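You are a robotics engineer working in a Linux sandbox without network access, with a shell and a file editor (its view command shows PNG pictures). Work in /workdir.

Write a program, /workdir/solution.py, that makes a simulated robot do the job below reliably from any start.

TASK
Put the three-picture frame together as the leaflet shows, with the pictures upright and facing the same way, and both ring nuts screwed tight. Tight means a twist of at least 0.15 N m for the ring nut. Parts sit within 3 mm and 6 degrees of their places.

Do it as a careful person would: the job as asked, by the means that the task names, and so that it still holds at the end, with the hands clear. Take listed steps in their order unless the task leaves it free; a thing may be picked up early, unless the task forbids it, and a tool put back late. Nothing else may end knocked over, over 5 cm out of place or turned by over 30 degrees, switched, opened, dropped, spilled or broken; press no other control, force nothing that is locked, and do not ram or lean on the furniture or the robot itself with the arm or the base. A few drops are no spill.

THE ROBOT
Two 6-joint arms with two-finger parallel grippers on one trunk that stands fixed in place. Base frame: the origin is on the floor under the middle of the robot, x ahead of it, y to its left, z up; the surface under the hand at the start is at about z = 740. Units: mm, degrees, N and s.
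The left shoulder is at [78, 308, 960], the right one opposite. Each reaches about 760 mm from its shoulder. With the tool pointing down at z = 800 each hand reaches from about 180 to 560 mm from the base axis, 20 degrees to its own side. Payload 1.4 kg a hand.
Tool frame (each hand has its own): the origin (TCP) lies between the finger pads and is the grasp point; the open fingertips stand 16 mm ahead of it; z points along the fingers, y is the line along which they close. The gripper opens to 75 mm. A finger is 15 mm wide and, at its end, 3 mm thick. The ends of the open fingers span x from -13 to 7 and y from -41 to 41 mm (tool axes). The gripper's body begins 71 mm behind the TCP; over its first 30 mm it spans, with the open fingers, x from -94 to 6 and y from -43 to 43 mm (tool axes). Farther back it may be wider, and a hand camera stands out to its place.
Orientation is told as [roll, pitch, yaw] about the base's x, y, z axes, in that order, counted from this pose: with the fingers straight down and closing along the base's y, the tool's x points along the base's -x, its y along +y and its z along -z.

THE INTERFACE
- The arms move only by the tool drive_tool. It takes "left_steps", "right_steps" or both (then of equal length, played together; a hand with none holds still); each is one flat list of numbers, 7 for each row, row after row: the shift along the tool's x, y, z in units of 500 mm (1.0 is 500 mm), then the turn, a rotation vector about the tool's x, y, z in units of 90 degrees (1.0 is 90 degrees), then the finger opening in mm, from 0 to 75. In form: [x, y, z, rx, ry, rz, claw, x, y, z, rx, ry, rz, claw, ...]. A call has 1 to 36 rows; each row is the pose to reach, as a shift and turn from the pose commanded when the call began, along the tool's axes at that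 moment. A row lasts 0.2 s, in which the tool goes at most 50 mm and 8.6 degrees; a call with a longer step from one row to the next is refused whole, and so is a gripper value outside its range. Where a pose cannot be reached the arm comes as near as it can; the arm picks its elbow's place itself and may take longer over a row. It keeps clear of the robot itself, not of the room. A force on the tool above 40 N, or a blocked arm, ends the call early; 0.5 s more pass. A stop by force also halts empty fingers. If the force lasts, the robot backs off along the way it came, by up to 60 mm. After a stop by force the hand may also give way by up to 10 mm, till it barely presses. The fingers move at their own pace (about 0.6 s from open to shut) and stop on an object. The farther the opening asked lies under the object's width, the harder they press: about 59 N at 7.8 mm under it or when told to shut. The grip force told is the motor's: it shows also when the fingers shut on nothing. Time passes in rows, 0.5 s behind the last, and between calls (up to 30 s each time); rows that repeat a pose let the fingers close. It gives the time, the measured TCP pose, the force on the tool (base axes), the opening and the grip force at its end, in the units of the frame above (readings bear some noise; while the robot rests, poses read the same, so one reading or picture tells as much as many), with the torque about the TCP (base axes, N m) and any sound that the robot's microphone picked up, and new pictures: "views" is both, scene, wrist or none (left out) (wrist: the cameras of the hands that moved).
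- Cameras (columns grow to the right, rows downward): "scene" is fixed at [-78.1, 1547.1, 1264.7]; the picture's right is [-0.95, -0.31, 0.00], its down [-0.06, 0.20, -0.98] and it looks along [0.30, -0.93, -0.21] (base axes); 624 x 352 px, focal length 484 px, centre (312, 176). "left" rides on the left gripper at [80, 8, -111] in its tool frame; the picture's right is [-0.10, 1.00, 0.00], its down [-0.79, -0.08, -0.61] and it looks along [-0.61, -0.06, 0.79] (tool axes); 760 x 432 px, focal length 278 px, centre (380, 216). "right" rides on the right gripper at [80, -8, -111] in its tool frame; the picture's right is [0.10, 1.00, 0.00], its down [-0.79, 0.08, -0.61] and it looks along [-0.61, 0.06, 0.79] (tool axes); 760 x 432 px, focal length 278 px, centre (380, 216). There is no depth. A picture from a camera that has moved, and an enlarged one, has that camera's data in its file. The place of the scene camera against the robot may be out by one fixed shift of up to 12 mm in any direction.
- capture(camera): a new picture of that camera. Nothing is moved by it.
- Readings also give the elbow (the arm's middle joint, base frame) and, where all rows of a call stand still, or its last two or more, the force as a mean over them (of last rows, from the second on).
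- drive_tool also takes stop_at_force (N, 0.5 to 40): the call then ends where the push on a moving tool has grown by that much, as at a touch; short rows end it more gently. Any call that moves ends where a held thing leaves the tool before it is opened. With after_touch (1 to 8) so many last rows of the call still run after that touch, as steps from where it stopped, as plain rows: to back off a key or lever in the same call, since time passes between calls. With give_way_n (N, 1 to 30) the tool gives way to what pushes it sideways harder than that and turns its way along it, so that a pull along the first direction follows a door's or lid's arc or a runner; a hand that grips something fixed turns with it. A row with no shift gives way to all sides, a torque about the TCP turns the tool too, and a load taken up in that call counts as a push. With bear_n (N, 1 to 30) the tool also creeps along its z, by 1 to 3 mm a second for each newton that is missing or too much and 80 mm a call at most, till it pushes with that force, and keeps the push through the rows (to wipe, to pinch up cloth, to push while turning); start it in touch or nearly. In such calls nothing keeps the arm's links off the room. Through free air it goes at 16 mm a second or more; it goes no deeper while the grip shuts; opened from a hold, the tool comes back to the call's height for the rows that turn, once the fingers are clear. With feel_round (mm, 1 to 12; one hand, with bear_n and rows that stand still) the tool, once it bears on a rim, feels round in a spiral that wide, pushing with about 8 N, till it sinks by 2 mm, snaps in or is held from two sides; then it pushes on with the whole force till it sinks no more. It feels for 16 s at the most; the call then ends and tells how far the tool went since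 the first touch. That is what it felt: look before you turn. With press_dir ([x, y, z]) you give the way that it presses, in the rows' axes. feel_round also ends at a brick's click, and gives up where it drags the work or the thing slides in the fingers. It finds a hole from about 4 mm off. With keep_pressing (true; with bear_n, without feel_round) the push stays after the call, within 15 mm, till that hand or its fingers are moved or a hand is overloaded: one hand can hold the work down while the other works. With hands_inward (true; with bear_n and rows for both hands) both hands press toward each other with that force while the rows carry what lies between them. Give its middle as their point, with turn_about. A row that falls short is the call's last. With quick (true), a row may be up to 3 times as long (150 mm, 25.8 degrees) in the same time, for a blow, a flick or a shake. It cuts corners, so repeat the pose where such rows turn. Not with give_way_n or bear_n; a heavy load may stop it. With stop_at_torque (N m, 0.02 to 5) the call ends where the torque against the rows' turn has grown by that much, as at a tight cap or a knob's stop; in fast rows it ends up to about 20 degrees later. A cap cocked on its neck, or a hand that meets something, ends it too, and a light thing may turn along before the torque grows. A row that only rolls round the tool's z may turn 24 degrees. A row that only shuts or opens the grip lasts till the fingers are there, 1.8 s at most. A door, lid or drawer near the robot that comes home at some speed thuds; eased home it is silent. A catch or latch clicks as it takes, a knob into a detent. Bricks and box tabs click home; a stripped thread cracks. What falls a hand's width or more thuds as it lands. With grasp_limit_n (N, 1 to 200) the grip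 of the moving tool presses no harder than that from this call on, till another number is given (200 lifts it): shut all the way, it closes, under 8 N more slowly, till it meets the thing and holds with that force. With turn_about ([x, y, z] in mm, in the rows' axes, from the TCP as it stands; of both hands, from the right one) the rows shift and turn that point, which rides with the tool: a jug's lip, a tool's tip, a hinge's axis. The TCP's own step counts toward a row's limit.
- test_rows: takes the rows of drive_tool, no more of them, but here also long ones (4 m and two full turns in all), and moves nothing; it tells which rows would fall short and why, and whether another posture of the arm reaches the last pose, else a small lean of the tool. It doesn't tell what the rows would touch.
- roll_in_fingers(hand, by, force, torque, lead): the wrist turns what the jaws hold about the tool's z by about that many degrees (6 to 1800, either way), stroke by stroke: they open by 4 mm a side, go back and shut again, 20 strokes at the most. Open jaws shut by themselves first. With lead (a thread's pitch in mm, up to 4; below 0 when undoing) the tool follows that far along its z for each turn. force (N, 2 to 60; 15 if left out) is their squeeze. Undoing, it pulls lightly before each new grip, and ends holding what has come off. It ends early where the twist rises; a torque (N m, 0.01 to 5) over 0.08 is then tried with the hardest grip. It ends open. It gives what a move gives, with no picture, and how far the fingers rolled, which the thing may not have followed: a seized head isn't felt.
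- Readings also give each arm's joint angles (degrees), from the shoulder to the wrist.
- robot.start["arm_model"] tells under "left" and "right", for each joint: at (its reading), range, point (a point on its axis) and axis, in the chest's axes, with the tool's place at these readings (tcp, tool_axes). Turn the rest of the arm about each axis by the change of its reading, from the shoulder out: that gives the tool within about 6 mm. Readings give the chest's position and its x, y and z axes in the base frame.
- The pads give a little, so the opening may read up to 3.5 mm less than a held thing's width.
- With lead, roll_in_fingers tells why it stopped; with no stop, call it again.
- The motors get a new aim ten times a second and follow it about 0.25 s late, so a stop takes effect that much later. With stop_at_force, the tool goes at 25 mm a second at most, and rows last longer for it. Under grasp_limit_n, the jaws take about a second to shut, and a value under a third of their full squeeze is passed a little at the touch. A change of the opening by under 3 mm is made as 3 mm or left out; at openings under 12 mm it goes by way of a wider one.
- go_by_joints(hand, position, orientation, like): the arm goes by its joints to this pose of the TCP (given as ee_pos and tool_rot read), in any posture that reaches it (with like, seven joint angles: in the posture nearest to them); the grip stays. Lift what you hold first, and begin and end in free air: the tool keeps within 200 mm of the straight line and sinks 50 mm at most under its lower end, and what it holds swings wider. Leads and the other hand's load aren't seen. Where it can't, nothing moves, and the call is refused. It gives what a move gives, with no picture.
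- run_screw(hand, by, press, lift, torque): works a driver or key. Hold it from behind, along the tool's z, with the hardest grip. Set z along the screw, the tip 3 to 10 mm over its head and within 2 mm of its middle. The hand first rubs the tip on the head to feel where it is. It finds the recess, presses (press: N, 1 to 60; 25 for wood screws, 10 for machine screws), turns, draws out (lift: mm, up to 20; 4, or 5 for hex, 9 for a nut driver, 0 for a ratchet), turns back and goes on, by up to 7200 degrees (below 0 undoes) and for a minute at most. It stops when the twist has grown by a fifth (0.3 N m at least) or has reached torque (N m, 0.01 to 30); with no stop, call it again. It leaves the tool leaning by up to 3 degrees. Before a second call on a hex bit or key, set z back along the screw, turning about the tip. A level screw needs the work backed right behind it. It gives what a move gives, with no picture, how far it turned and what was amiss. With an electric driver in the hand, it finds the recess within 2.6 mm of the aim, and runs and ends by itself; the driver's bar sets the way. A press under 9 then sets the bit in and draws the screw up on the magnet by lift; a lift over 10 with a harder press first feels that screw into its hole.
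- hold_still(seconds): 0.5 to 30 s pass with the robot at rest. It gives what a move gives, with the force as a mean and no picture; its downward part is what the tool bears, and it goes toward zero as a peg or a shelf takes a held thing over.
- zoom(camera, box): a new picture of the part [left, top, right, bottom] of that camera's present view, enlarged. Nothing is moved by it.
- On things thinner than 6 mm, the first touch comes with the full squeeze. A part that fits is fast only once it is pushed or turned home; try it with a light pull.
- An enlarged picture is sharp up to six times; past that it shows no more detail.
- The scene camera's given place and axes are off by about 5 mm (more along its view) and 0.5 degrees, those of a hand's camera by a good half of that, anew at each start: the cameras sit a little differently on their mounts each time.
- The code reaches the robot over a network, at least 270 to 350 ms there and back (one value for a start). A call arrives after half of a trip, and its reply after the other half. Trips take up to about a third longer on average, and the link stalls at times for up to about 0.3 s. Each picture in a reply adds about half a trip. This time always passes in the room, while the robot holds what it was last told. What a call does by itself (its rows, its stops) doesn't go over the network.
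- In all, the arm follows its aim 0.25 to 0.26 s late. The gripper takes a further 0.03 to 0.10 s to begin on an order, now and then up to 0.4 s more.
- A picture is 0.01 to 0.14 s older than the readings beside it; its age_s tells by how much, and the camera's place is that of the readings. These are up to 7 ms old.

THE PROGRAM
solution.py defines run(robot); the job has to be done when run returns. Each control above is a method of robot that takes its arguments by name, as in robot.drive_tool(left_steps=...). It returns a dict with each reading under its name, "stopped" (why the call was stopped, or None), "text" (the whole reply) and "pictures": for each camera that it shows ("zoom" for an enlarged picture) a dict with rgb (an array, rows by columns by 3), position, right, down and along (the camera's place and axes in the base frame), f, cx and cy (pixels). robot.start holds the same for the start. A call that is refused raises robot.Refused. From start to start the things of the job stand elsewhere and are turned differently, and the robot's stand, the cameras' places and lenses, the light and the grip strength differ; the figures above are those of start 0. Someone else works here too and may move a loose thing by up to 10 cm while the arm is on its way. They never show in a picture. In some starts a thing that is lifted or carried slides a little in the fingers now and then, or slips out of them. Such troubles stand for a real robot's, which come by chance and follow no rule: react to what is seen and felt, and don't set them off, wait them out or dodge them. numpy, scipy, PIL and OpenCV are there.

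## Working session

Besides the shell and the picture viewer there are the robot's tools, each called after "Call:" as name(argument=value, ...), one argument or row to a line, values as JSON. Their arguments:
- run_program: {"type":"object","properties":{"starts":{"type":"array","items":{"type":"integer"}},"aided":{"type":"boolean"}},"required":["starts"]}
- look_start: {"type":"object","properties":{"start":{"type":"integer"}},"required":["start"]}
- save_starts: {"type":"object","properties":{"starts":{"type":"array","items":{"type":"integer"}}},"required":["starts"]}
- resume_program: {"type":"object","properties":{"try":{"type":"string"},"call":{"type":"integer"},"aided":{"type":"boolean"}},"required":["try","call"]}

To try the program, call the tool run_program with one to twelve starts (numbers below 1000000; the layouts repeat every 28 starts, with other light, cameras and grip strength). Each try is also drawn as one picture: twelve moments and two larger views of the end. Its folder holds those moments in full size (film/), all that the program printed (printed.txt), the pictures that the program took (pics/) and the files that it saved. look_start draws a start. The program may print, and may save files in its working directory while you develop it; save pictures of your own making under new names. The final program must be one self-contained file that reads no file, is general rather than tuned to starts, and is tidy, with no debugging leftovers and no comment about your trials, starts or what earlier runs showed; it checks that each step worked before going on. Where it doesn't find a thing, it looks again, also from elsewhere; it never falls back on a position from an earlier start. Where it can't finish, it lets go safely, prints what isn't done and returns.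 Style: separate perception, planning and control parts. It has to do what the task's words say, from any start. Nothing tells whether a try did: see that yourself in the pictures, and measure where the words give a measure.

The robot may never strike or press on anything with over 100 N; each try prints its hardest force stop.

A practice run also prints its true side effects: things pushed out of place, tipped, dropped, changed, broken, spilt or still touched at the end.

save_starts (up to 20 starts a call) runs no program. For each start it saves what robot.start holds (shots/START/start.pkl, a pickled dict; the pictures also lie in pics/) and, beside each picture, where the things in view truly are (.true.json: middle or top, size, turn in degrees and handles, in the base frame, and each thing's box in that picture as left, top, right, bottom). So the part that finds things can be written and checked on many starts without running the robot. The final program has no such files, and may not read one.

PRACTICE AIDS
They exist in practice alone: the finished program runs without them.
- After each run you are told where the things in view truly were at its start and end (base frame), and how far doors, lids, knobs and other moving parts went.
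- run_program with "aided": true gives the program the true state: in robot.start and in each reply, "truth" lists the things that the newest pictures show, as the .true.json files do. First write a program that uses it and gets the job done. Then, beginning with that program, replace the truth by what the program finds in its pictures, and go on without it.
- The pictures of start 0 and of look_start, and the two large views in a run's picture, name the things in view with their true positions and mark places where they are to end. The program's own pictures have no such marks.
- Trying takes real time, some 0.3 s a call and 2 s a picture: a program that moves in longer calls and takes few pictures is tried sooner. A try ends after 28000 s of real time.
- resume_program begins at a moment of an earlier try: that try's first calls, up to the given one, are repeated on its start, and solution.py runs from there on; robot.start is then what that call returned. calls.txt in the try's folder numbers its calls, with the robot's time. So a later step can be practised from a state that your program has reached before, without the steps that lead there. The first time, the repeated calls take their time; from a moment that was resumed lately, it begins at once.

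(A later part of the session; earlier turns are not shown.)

Call:
run_program(
  starts=[2,4,6,7,11,12,10,19],
  aided=true,
)

```text
start 2: the program ran to its end; ended at 455 s after 224 calls; force stops 0; side effects: none; picture: runs/034_start2/film.png
truly, at the start (base frame, mm): grooved post middle [302.0, 237.0, 788.0], turned -92.0 degrees; grooved post middle [298.0, 147.0, 788.0], turned -92.0 degrees; grooved post middle [372.0, 234.0, 788.0], turned -92.0 degrees; grooved post middle [368.0, 144.0, 788.0], turned -92.0 degrees; small flower picture middle [405.0, -495.0, 780.0], turned -84.0 degrees; small elephant picture middle [306.0, -505.0, 780.0], turned -84.0 degrees; small fish picture middle [505.0, -485.0, 780.0], turned -84.0 degrees; head rail middle [396.0, -397.0, 753.0], turned 6.0 degrees; ring nut middle [493.0, 162.0, 751.0], turned -165.0 degrees; ring nut middle [527.0, 235.0, 751.0], turned 62.0 degrees; foot rail middle [415.0, -130.0, 815.0], turned -90.0 degrees; frame holder middle [415.0, -130.0, 753.0], turned -90.0 degrees; frame post tray middle [400.0, 183.0, 748.0], turned -92.0 degrees; small picture tray middle [402.0, -459.0, 749.0], turned -84.0 degrees; picture frame leaflet middle [712.0, -57.0, 873.0], turned -91.0 degrees
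truly, at the end (base frame, mm): grooved post middle [416.0, -8.0, 810.0], turned -90.0 degrees; grooved post middle [415.0, -170.0, 810.0], turned -90.0 degrees; grooved post middle [415.0, -89.0, 810.0], turned 90.0 degrees; grooved post middle [415.0, -251.0, 810.0], turned -90.0 degrees; small flower picture middle [405.0, -495.0, 780.0], turned -84.0 degrees; small elephant picture middle [306.0, -505.0, 780.0], turned -84.0 degrees; small fish picture middle [505.0, -485.0, 780.0], turned -84.0 degrees; head rail middle [396.0, -397.0, 753.0], turned 6.0 degrees; ring nut middle [492.0, 162.0, 751.0], turned -165.0 degrees; ring nut middle [527.0, 235.0, 751.0], turned 62.0 degrees; small picture tray middle [402.0, -459.0, 749.0], turned -84.0 degrees; frame post tray middle [400.0, 183.0, 748.0], turned -92.0 degrees; foot rail middle [415.0, -130.0, 815.0], turned -90.0 degrees; frame holder middle [415.0, -130.0, 753.0], turned -90.0 degrees
The frame is put together.
cpu 103.483477272

start 4: the program ran to its end; ended at 467 s after 233 calls; force stops 0; side effects: none; picture: runs/034_start4/film.png
truly, at the start (base frame, mm): grooved post middle [377.0, 236.0, 788.0], turned -94.0 degrees; grooved post middle [371.0, 146.0, 788.0], turned -94.0 degrees; grooved post middle [447.0, 231.0, 788.0], turned -94.0 degrees; grooved post middle [441.0, 141.0, 788.0], turned -94.0 degrees; small flower picture middle [471.0, -499.0, 780.0], turned -94.0 degrees; small elephant picture middle [371.0, -492.0, 780.0], turned -94.0 degrees; small fish picture middle [571.0, -505.0, 780.0], turned -94.0 degrees; head rail middle [478.0, -401.0, 753.0], turned -4.0 degrees; ring nut middle [589.0, 131.0, 751.0], turned -65.0 degrees; ring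 nut middle [572.0, 195.0, 751.0], turned -30.0 degrees; foot rail middle [515.0, -130.0, 815.0], turned -90.0 degrees; frame holder middle [515.0, -130.0, 753.0], turned -90.0 degrees; small picture tray middle [474.0, -463.0, 749.0], turned -94.0 degrees; frame post tray middle [473.0, 179.0, 748.0], turned -94.0 degrees
truly, at the end (base frame, mm): grooved post middle [516.0, -9.0, 810.0], turned -90.0 degrees; grooved post middle [516.0, -252.0, 810.0], turned -92.0 degrees; grooved post middle [516.0, -89.0, 810.0], turned -90.0 degrees; grooved post middle [515.0, -171.0, 810.0], turned -90.0 degrees; small flower picture middle [471.0, -499.0, 780.0], turned -94.0 degrees; small elephant picture middle [371.0, -492.0, 780.0], turned -94.0 degrees; small fish picture middle [571.0, -505.0, 780.0], turned -94.0 degrees; head rail middle [478.0, -401.0, 753.0], turned -4.0 degrees; ring nut middle [589.0, 131.0, 751.0], turned -65.0 degrees; ring nut middle [572.0, 195.0, 751.0], turned -30.0 degrees; small picture tray middle [474.0, -463.0, 749.0], turned -94.0 degrees; frame post tray middle [473.0, 179.0, 748.0], turned -94.0 degrees
The frame is put together.
cpu 87.578814561

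start 6: the program ran to its end; ended at 440 s after 220 calls; force stops 0; side effects: none; picture: runs/034_start6/film.png
truly, at the start (base frame, mm): grooved post middle [370.0, 390.0, 788.0], turned -90.0 degrees; grooved post middle [370.0, 300.0, 788.0], turned -90.0 degrees; grooved post middle [440.0, 390.0, 788.0], turned -90.0 degrees; grooved post middle [440.0, 300.0, 788.0], turned -90.0 degrees; small flower picture middle [526.0, -349.0, 780.0], turned -90.0 degrees; small elephant picture middle [426.0, -349.0, 780.0], turned -90.0 degrees; small fish picture middle [626.0, -349.0, 780.0], turned -90.0 degrees; head rail middle [526.0, -251.0, 753.0], turned 0.0 degrees; ring nut middle [561.0, 299.0, 751.0], turned 177.0 degrees; ring nut middle [592.0, 347.0, 751.0], turned 8.0 degrees; frame post tray middle [470.0, 340.0, 748.0], turned -90.0 degrees; small picture tray middle [526.0, -313.0, 749.0], turned -90.0 degrees
truly, at the end (base frame, mm): grooved post middle [516.0, 61.0, 810.0], turned -90.0 degrees; grooved post middle [515.0, 142.0, 810.0], turned -88.0 degrees; grooved post middle [516.0, -20.0, 810.0], turned 90.0 degrees; grooved post middle [515.0, -101.0, 810.0], turned 90.0 degrees; small flower picture middle [526.0, -349.0, 780.0], turned -90.0 degrees; small elephant picture middle [426.0, -349.0, 780.0], turned -90.0 degrees; small fish picture middle [626.0, -349.0, 780.0], turned -90.0 degrees; head rail middle [526.0, -251.0, 753.0], turned 0.0 degrees; ring nut middle [561.0, 299.0, 751.0], turned 177.0 degrees; ring nut middle [592.0, 347.0, 751.0], turned 8.0 degrees; frame post tray middle [470.0, 340.0, 748.0], turned -90.0 degrees; small picture tray middle [526.0, -313.0, 749.0], turned -90.0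 degrees
The frame is put together.
cpu 85.041697996

start 7: the program ran to its end; ended at 452 s after 230 calls; force stops 0; side effects: none; picture: runs/034_start7/film.png
truly, at the start (base frame, mm): grooved post middle [400.0, 240.0, 788.0], turned -90.0 degrees; grooved post middle [400.0, 150.0, 788.0], turned -90.0 degrees; grooved post middle [470.0, 240.0, 788.0], turned -90.0 degrees; grooved post middle [470.0, 150.0, 788.0], turned -90.0 degrees; small flower picture middle [512.0, -500.0, 780.0], turned -90.0 degrees; small elephant picture middle [412.0, -500.0, 780.0], turned -90.0 degrees; small fish picture middle [612.0, -499.0, 780.0], turned -90.0 degrees; head rail middle [511.0, -402.0, 753.0], turned 0.0 degrees; ring nut middle [570.0, 240.0, 763.0], turned -90.0 degrees; ring nut middle [664.0, 75.0, 746.0], turned -66.0 degrees; small picture tray middle [512.0, -464.0, 749.0], turned -90.0 degrees; frame post tray middle [500.0, 190.0, 748.0], turned -90.0 degrees
truly, at the end (base frame, mm): grooved post middle [516.0, -9.0, 810.0], turned -90.0 degrees; grooved post middle [516.0, -171.0, 810.0], turned -90.0 degrees; grooved post middle [516.0, -90.0, 810.0], turned -90.0 degrees; grooved post middle [516.0, -252.0, 810.0], turned -92.0 degrees; small flower picture middle [512.0, -500.0, 780.0], turned -90.0 degrees; small elephant picture middle [412.0, -500.0, 780.0], turned -90.0 degrees; small fish picture middle [612.0, -499.0, 780.0], turned -90.0 degrees; head rail middle [511.0, -402.0, 753.0], turned 0.0 degrees; ring nut middle [570.0, 240.0, 763.0], turned -90.0 degrees; ring nut middle [664.0, 75.0, 746.0], turned -66.0 degrees; small picture tray middle [512.0, -464.0, 749.0], turned -90.0 degrees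; frame post tray middle [500.0, 190.0, 748.0], turned -90.0 degrees
The frame is put together.
cpu 92.485991794

start 11: the program ran to its end; ended at 456 s after 245 calls; force stops 0; side effects: none; picture: runs/034_start11/film.png
truly, at the start (base frame, mm): grooved post middle [404.0, 319.0, 788.0], turned -89.0 degrees; grooved post middle [406.0, 229.0, 788.0], turned -89.0 degrees; grooved post middle [474.0, 321.0, 788.0], turned -89.0 degrees; grooved post middle [476.0, 231.0, 788.0], turned -89.0 degrees; small flower picture middle [479.0, -392.0, 780.0], turned -84.0 degrees; small elephant picture middle [380.0, -401.0, 780.0], turned -84.0 degrees; small fish picture middle [579.0, -382.0, 780.0], turned -84.0 degrees; head rail middle [470.0, -294.0, 753.0], turned 6.0 degrees; ring nut middle [653.0, 322.0, 752.0], turned 19.0 degrees; ring nut middle [576.0, 233.0, 763.0], turned -89.0 degrees; small picture tray middle [476.0, -356.0, 749.0], turned -84.0 degrees; frame post tray middle [505.0, 271.0, 748.0], turned -89.0 degrees
truly, at the end (base frame, mm): grooved post middle [516.0, 92.0, 810.0], turned -90.0 degrees; grooved post middle [515.0, -151.0, 810.0], turned 90.0 degrees; grooved post middle [516.0, 11.0, 810.0], turned -90.0 degrees; grooved post middle [515.0, -70.0, 810.0], turned -90.0 degrees; small flower picture middle [479.0, -392.0, 780.0], turned -84.0 degrees; small elephant picture middle [380.0, -401.0, 780.0], turned -84.0 degrees; small fish picture middle [579.0, -382.0, 780.0], turned -84.0 degrees; head rail middle [470.0, -294.0, 753.0], turned 6.0 degrees; ring nut middle [653.0, 322.0, 752.0], turned 18.0 degrees; ring nut middle [576.0, 233.0, 763.0], turned -89.0 degrees; small picture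 tray middle [476.0, -356.0, 749.0], turned -84.0 degrees; frame post tray middle [505.0, 271.0, 748.0], turned -89.0 degrees
The frame is put together.
cpu 84.262870616

start 12: the program ran to its end; ended at 489 s after 251 calls; force stops 0; side effects: none; picture: runs/034_start12/film.png
truly, at the start (base frame, mm): grooved post middle [392.0, 292.0, 788.0], turned -93.0 degrees; grooved post middle [387.0, 202.0, 788.0], turned -93.0 degrees; grooved post middle [461.0, 289.0, 788.0], turned -93.0 degrees; grooved post middle [457.0, 199.0, 788.0], turned -93.0 degrees; small flower picture middle [493.0, -476.0, 780.0], turned -90.0 degrees; small elephant picture middle [393.0, -476.0, 780.0], turned -90.0 degrees; small fish picture middle [593.0, -476.0, 780.0], turned -90.0 degrees; head rail middle [493.0, -378.0, 753.0], turned 0.0 degrees; ring nut middle [622.0, 204.0, 751.0], turned 82.0 degrees; ring nut middle [637.0, 62.0, 746.0], turned 117.0 degrees; small picture tray middle [493.0, -440.0, 749.0], turned -90.0 degrees; frame post tray middle [489.0, 237.0, 748.0], turned -93.0 degrees
truly, at the end (base frame, mm): grooved post middle [516.0, -9.0, 810.0], turned -89.0 degrees; grooved post middle [515.0, -171.0, 810.0], turned -90.0 degrees; grooved post middle [516.0, -90.0, 810.0], turned -90.0 degrees; grooved post middle [515.0, -252.0, 810.0], turned -92.0 degrees; small flower picture middle [493.0, -476.0, 780.0], turned -90.0 degrees; small elephant picture middle [393.0, -476.0, 780.0], turned -90.0 degrees; small fish picture middle [593.0, -476.0, 780.0], turned -90.0 degrees; head rail middle [493.0, -378.0, 753.0], turned 0.0 degrees; ring nut middle [622.0, 204.0, 751.0], turned 82.0 degrees; ring nut middle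 [637.0, 62.0, 746.0], turned 117.0 degrees; small picture tray middle [493.0, -440.0, 749.0], turned -90.0 degrees; frame post tray middle [489.0, 237.0, 748.0], turned -93.0 degrees
The frame is put together.
cpu 93.354430457

start 10: the program ran to its end; ended at 367 s after 191 calls; force stops 0; side effects: none; picture: runs/034_start10/film.png
truly, at the start (base frame, mm): grooved post middle [351.0, 401.0, 788.0], turned -89.0 degrees; grooved post middle [352.0, 311.0, 788.0], turned -89.0 degrees; grooved post middle [421.0, 402.0, 788.0], turned -89.0 degrees; grooved post middle [422.0, 312.0, 788.0], turned -89.0 degrees; small flower picture middle [438.0, -348.0, 780.0], turned -87.0 degrees; small elephant picture middle [338.0, -352.0, 780.0], turned -87.0 degrees; small fish picture middle [538.0, -343.0, 780.0], turned -87.0 degrees; head rail middle [434.0, -250.0, 753.0], turned 3.0 degrees; ring nut middle [562.0, 218.0, 746.0], turned -179.0 degrees; ring nut middle [539.0, 367.0, 751.0], turned -123.0 degrees; foot rail middle [465.0, 20.0, 815.0], turned -90.0 degrees; frame holder middle [465.0, 20.0, 753.0], turned -90.0 degrees; frame post tray middle [452.0, 353.0, 748.0], turned -89.0 degrees; small picture tray middle [437.0, -312.0, 749.0], turned -87.0 degrees
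truly, at the end (base frame, mm): grooved post middle [466.0, -102.0, 810.0], turned 89.0 degrees; grooved post middle [465.0, 141.0, 810.0], turned 90.0 degrees; grooved post middle [466.0, -21.0, 810.0], turned -90.0 degrees; grooved post middle [466.0, 60.0, 810.0], turned -90.0 degrees; small flower picture middle [438.0, -348.0, 780.0], turned -87.0 degrees; small elephant picture middle [338.0, -352.0, 780.0], turned -87.0 degrees; small fish picture middle [538.0, -343.0, 780.0], turned -87.0 degrees; head rail middle [434.0, -250.0, 753.0], turned 3.0 degrees; ring nut middle [562.0, 218.0, 746.0], turned -179.0 degrees; ring nut middle [539.0, 367.0, 751.0], turned -123.0 degrees; frame post tray middle [452.0, 353.0, 748.0], turned -89.0 degrees; small picture tray middle [437.0, -312.0, 749.0], turned -87.0 degrees
The frame is put together.
cpu 71.016127708

start 19: the program ran to its end; ended at 944 s after 441 calls; force stops 0; side effects: none; picture: runs/034_start19/film.png
truly, at the start (base frame, mm): grooved post middle [299.0, 474.0, 788.0], turned -98.0 degrees; grooved post middle [286.0, 385.0, 788.0], turned -98.0 degrees; grooved post middle [368.0, 464.0, 788.0], turned -98.0 degrees; grooved post middle [356.0, 375.0, 788.0], turned -98.0 degrees; small flower picture middle [397.0, -298.0, 780.0], turned -94.0 degrees; small elephant picture middle [298.0, -292.0, 780.0], turned -94.0 degrees; small fish picture middle [497.0, -305.0, 780.0], turned -94.0 degrees; head rail middle [404.0, -201.0, 753.0], turned -4.0 degrees; ring nut middle [509.0, 369.0, 751.0], turned 108.0 degrees; ring nut middle [473.0, 418.0, 751.0], turned 118.0 degrees; small picture tray middle [400.0, -263.0, 749.0], turned -94.0 degrees;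 frame post tray middle [391.0, 411.0, 748.0], turned -98.0 degrees
truly, at the end (base frame, mm): grooved post middle [397.0, 111.0, 812.0], turned -90.0 degrees; grooved post middle [307.0, 143.0, 783.0], turned 90.0 degrees; grooved post middle [397.0, -51.0, 812.0], turned 90.0 degrees; grooved post middle [397.0, 30.0, 812.0], turned -90.0 degrees; small flower picture middle [397.0, -298.0, 780.0], turned -94.0 degrees; small elephant picture middle [298.0, -292.0, 780.0], turned -94.0 degrees; small fish picture middle [497.0, -305.0, 780.0], turned -94.0 degrees; head rail middle [404.0, -201.0, 753.0], turned -4.0 degrees; ring nut middle [509.0, 368.0, 751.0], turned 108.0 degrees; ring nut middle [473.0, 418.0, 751.0], turned 118.0 degrees; frame post tray middle [391.0, 411.0, 748.0], turned -98.0 degrees; small picture tray middle [400.0, -263.0, 749.0], turned -94.0 degrees; foot rail middle [399.0, 71.0, 818.0], turned -90.0 degrees
Trouble: the post does not go into its socket.
Trouble: the post does not go into its socket.
Trouble: no post is to be seen.
Trouble: no post is to be seen.
Trouble: no post is to be seen.
Not done: post 4.
cpu 218.451560429
```

```bash
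cd /workdir; W=150 ./nt 034_start19 | grep -v '^D v' | grep -v 'trim\|near\|put down' | head -120
```

```text
== 034_start19
ORIENT right False 0.99 61 True
ORIENT right False 0.99 61 True
R foot rail [-3.85 -0.23 -0.08] yaw -1 tilt 0/0  
R leaflet [1.32 -3.00 -1.04] yaw -1 tilt 1/0  
R head rail [-6.77 0.77 0.27] yaw -1 tilt 0/0  
R picture [-7.13 0.45 -0.04] yaw -0 tilt 0/0 small flower p 4
R picture [-8.78 0.83 -0.03] yaw 0 tilt 0/0 small fish pic -120
R ring nut [-0.18 -0.51 -0.63] yaw -1 tilt 105/105  
R ring nut [0.28 0.23 -0.64] yaw -1 tilt 105/105  
R post [0.19 2.01 -0.08] yaw -2 tilt 0/0  
R post [1.09 1.59 0.02] yaw -2 tilt 0/0  
R post [-0.23 0.91 -0.15] yaw 0 tilt 0/0  
R tray [-0.28 0.47 -4.14] yaw -0 tilt 0/0  
R picture [-7.43 1.74 -0.06] yaw -0 tilt 0/0 small elephant 39
R tray [-6.82 1.12 -5.29] yaw -0 tilt 0/0  
R post [0.30 1.78 -0.05] yaw -1 tilt 0/0  
R missing []
DONE c67 t150 finding the parts
move post 0.08 left lean 10 17.90 [410.67 29.25 766.90] True
take post left miss [-0.52 0.45 -0.29 0.19 0.03 0.31] width 17.20
  view [0.43 0.04 -0.90] [-17.84 280.63 -62.19] q [38.15 51.89 51.92 73.07 97.24 35.59]
  level [-0.18 -0.15 -0.03] [-0.03 -0.03 -0.21 0.03 0.02 0.10]
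  aim 0 seen [-4.89 3.82] h 10.1 [-0.15 0.21 -0.28]
  aim 1 seen [-0.76 0.14] h 8.4 [0.14 0.60 -0.22]
  PECK c87 [-1.83 0.67 -1.93]
    corner (np.float64(2.0), np.float64(2.0), np.float64(-4.428636471471136)) [0.92 0.39 -2.28] [-6.62 -6.44 -0.53] [-6.80 4.90 -0.80]
    corner (np.float64(2.0), np.float64(2.0), -8, 3) [0.56 0.67 -8.95] [-3.52 -3.35 -0.35] [7.40 -5.50 -0.30]
    corner (0, 0, -13, 0) [0.52 0.51 -9.56] [0.28 0.13 -0.07] [2.90 -2.80 1.70]
  seen [-0.03 -0.46 0.26 0.19 0.03 -0.06]
POST -40.55 [0.27 -0.66 -0.34 -0.07 0.17 0.22] ([415.0, 30.0, 810.0], -90.0, 0)
DONE c95 t196 post 1
move post 0.37 left lean 30 20.00 [409.41 -52.33 766.87] True
take post left miss [-0.48 -0.67 0.37 -0.10 -0.34 0.11] width 19.00
  level [0.40 -0.02 0.00] [0.08 -0.45 -0.12 -0.09 -0.33 0.43]
  aim 0 seen [-3.40 5.17] h 8.2 [0.68 0.14 0.02]
  aim 1      [-0.94 -0.77] h 11.5 [0.04 -0.32 -0.19]
  aim 2 seen [-1.43 0.23] h 10.9 [0.24 -0.05 -0.06]
  PECK c114 [-1.32 0.17 -0.43]
    corner (np.float64(2.0), np.float64(2.0), np.float64(-2.925619410211871)) [0.76 0.07 -2.96] [-5.78 6.08 0.21] [3.90 -3.30 0.10]
    corner (np.float64(2.0), np.float64(2.0), -8, 3) [1.87 0.45 -8.71] [-3.25 2.97 -0.03] [1.10 0.00 -0.30]
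    corner (0, 0, -13, 0) [1.57 -0.69 -11.73] [-0.31 0.22 0.29] [5.40 -3.30 3.90]
  seen [0.14 -0.86 -1.70 -0.29 0.29 0.28]
POST -121.60 [-0.02 -0.86 -1.57 -0.24 -0.01 0.07] ([415.0, -52.0, 810.0], 90.0, 0)
DONE c121 t247 post 2
move post 0.02 left lean 10 17.90 [411.39 109.73 766.95] True
take post left miss [0.31 0.08 -0.08 0.25 0.04 0.36] width 17.20
  view [0.44 0.02 -0.90] [-46.91 277.01 -62.33] q [29.15 38.19 76.48 60.78 97.12 26.66]
  level [-0.18 -0.10 -0.17] [-0.10 0.01 -0.24 0.28 0.03 0.00]
  aim 0 seen [-4.39 4.60] h 12.8 [-0.22 -0.73 -0.22]
  aim 1      [-1.54 2.41] h 5.4 [0.20 0.15 -0.34]
  aim 2 seen [1.14 -0.82] h 6.8 [-0.14 -0.92 -0.53]
  PECK c142 [-1.07 0.23 -2.06]
    corner (np.float64(2.0), np.float64(2.0), np.float64(-4.563028235926548)) [0.89 0.14 -1.28] [6.55 6.57 -0.48] [-5.90 3.30 -0.50]
    corner (np.float64(2.0), np.float64(2.0), -8, 3) [0.05 0.31 -8.17] [3.50 3.43 0.07] [4.40 -2.30 0.40]
    corner (0, 0, -13, 0) [0.57 -0.15 -10.11] [0.20 -0.05 -0.01] [3.90 -2.20 2.20]
  seen [0.27 0.40 -0.29 0.19 0.17 -0.02]
POST 40.55 [0.07 0.54 -0.85 0.09 0.09 0.62] ([415.0, 111.0, 810.0], -89.0, 0)
DONE c150 t299 post 3
move post 0.31 left lean 0 20.00 [412.68 190.79 766.97] True
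take post left miss [0.44 0.57 0.14 0.08 -0.39 0.22] width 19.00
ROUTE short 4.23
  level [-0.28 -0.21 0.21] [0.04 -0.00 -0.15 0.10 -0.03 0.11]
  aim 0 seen [-6.56 1.79] h 11.9 [-0.26 -0.18 0.23]
  aim 1      [2.28 -0.56] h 15.1 [-0.58 -1.30 0.34]
  aim 2      [3.55 -2.02] h 12.5 [-0.79 -0.97 0.32]
  aim 3      [-1.10 2.17] h 2.7 [-0.07 0.78 0.53]
  aim 4 seen [-0.05 -0.45] h 4.9 [-0.13 0.20 0.27]
  PECK c170 [0.18 -0.50 -2.54]
    corner (np.float64(2.0), np.float64(2.0), np.float64(-5.039255013155094)) [-0.92 -1.13 -4.35] [6.20 6.80 -0.29] [1.50 1.30 1.10]
    corner (np.float64(2.0), np.float64(2.0), -8, 3) [-0.55 -1.39 -3.43] [4.23 3.45 -0.26] [5.30 -3.00 4.00]
    corner (0, 0, -13, 0) [-0.90 -0.97 -2.00] [0.45 0.02 0.11] [5.10 -1.30 7.50]
  seen [-0.10 0.81 7.98 0.65 0.14 0.07]
  level [0.22 0.47 -0.12] [0.03 0.23 -0.34 0.50 0.01 0.04]
  aim 0 seen [-5.98 1.47] h 8.9 [0.27 0.52 -0.14]
  aim 1      [-2.85 0.92] h 5.1 [0.45 1.07 -0.19]
  aim 2 seen [0.46 -0.17] h 7.0 [0.37 0.57 -0.15]
  PECK c181 [0.42 -0.27 0.84]
    corner (np.float64(2.0), np.float64(2.0), np.float64(-1.663590466277748)) [-1.01 -1.88 0.90] [6.57 6.92 -0.68] [3.90 -0.10 2.60]
    corner (np.float64(5.0), np.float64(5.0), np.float64(-1.5962278492738626)) [1.04 0.38 0.90] [7.06 6.83 -0.69] [-1.90 2.20 2.10]
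    corner (np.float64(5.0), np.float64(5.0), -8, 3) [0.14 0.07 -3.84] [3.72 4.12 -0.23] [3.30 -0.50 0.70]
    corner (0, 0, -13, 0) [-0.88 -0.60 -3.41] [0.17 0.29 0.17] [3.70 -0.80 4.80]
  seen [-0.68 0.82 6.76 0.07 0.27 0.21]
  level [-0.13 -0.26 -0.15] [0.02 0.02 -0.17 0.20 0.06 0.16]
  aim 0 seen [-1.87 -0.80] h 10.9 [-0.29 -0.32 -0.12]
  aim 1      [-1.61 -0.12] h 5.6 [-0.11 0.47 0.10]
  aim 2 seen [0.05 -0.27] h 7.6 [-0.02 0.25 0.18]
  PECK c193 [1.29 -0.66 1.85]
    corner (np.float64(2.0), np.float64(2.0), np.float64(-0.6511845789199198)) [-0.76 -1.33 1.93] [6.43 6.89 -0.59] [3.10 -0.20 2.50]
    corner (np.float64(5.0), np.float64(5.0), np.float64(-0.5698086545394845)) [-0.22 0.70 1.72] [6.57 6.95 -0.70] [-5.20 4.10 0.60]
    corner (np.float64(5.0), np.float64(5.0), -8, 3) [-0.79 0.80 -3.37] [3.91 3.88 -0.21] [4.10 -0.30 2.60]
    corner (0, 0, -13, 0) [-1.22 -0.22 -3.83] [0.24 -0.15 0.05] [1.70 -1.60 4.40]
  seen [-0.78 0.46 6.20 0.06 -0.19 0.08]
  level [-0.04 -0.46 0.09] [-0.05 0.01 -0.39 0.21 -0.03 -0.14]
  aim 0 seen [-3.74 -0.15] h 9.2 [-0.13 -0.37 0.10]
  aim 1      [-1.46 0.53] h 6.7 [-0.06 0.02 0.13]
  aim 2 seen [1.90 0.13] h 8.1 [-0.15 -0.57 0.16]
  aim 3 seen [0.13 0.53] h 6.9 [-0.11 -0.22 0.09]
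  PECK c207 [2.45 -0.16 3.62]
    corner (np.float64(2.0), np.float64(2.0), np.float64(1.1170447516156994)) [0.28 -1.68 4.23] [6.43 6.46 -0.22] [-4.00 2.40 0.70]
    corner (np.float64(2.0), np.float64(5.0), np.float64(1.7335770553859664)) [-0.23 2.54 4.10] [6.49 6.32 -0.29] [1.50 0.90 1.30]
    corner (np.float64(2.0), np.float64(5.0), -8, 3) [-0.02 2.94 3.77] [3.10 3.01 -0.13] [2.70 -0.80 4.60]
    corner (0, 0, -13, 0) [-0.35 2.05 3.11] [-0.92 0.06 -0.17] [1.60 0.10 8.50]
  seen [0.68 -1.78 13.29 -0.83 -0.03 -0.14]
  level [0.01 -0.57 -0.08] [-0.12 -0.06 -0.21 0.22 -0.09 0.06]
  aim 0 seen [-0.65 -0.65] h 10.7 [-0.17 -0.66 -0.04]
  PECK c216 [-2.11 -0.71 0.88]
    corner (np.float64(2.0), np.float64(2.0), np.float64(-1.6227538385429865)) [-1.14 -0.33 -0.45] [6.12 6.75 -0.07] [-2.70 1.50 -0.20]
    corner (np.float64(5.0), np.float64(5.0), np.float64(-2.9472764940998095)) [-0.83 -0.02 -1.13] [6.50 7.42 -0.32] [-5.30 2.10 0.70]
    corner (np.float64(8.0), np.float64(5.0), np.float64(-3.629369075966186)) [-0.80 0.16 -1.15] [6.65 7.81 -0.46] [-5.70 2.60 1.10]
    corner (np.float64(11.0), np.float64(5.0), -8, 3) [-0.83 -0.15 -4.24] [4.01 5.12 -0.26] [3.20 -1.30 3.20]
    corner (0, 0, -13, 0) [-0.93 -0.03 -3.79] [-0.21 0.10 0.15] [3.40 -0.50 3.10]
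  seen [-0.81 0.11 6.33 -0.26 0.07 0.16]
TROUBLE c223 the post does not go into its socket
  level [-0.27 0.22 0.13] [-0.05 -0.08 -0.23 0.00 0.01 0.10]
  aim 0 seen [-5.34 1.28] h 10.9 [-0.38 0.21 0.13]
  aim 1 seen [0.11 -0.13] h 7.5 [-0.37 0.22 0.16]
  PECK c233 [0.65 -0.27 1.75]
    corner (np.float64(2.0), np.float64(2.0), np.float64(-0.7529291088925998)) [-1.98 -1.95 1.64] [6.18 7.02 -0.09] [0.20 1.20 3.70]
    corner (np.float64(5.0), np.float64(5.0), np.float64(-0.8570992550559828)) [-0.62 0.32 1.45] [6.70 6.97 -0.69] [-5.20 1.60 0.60]
```

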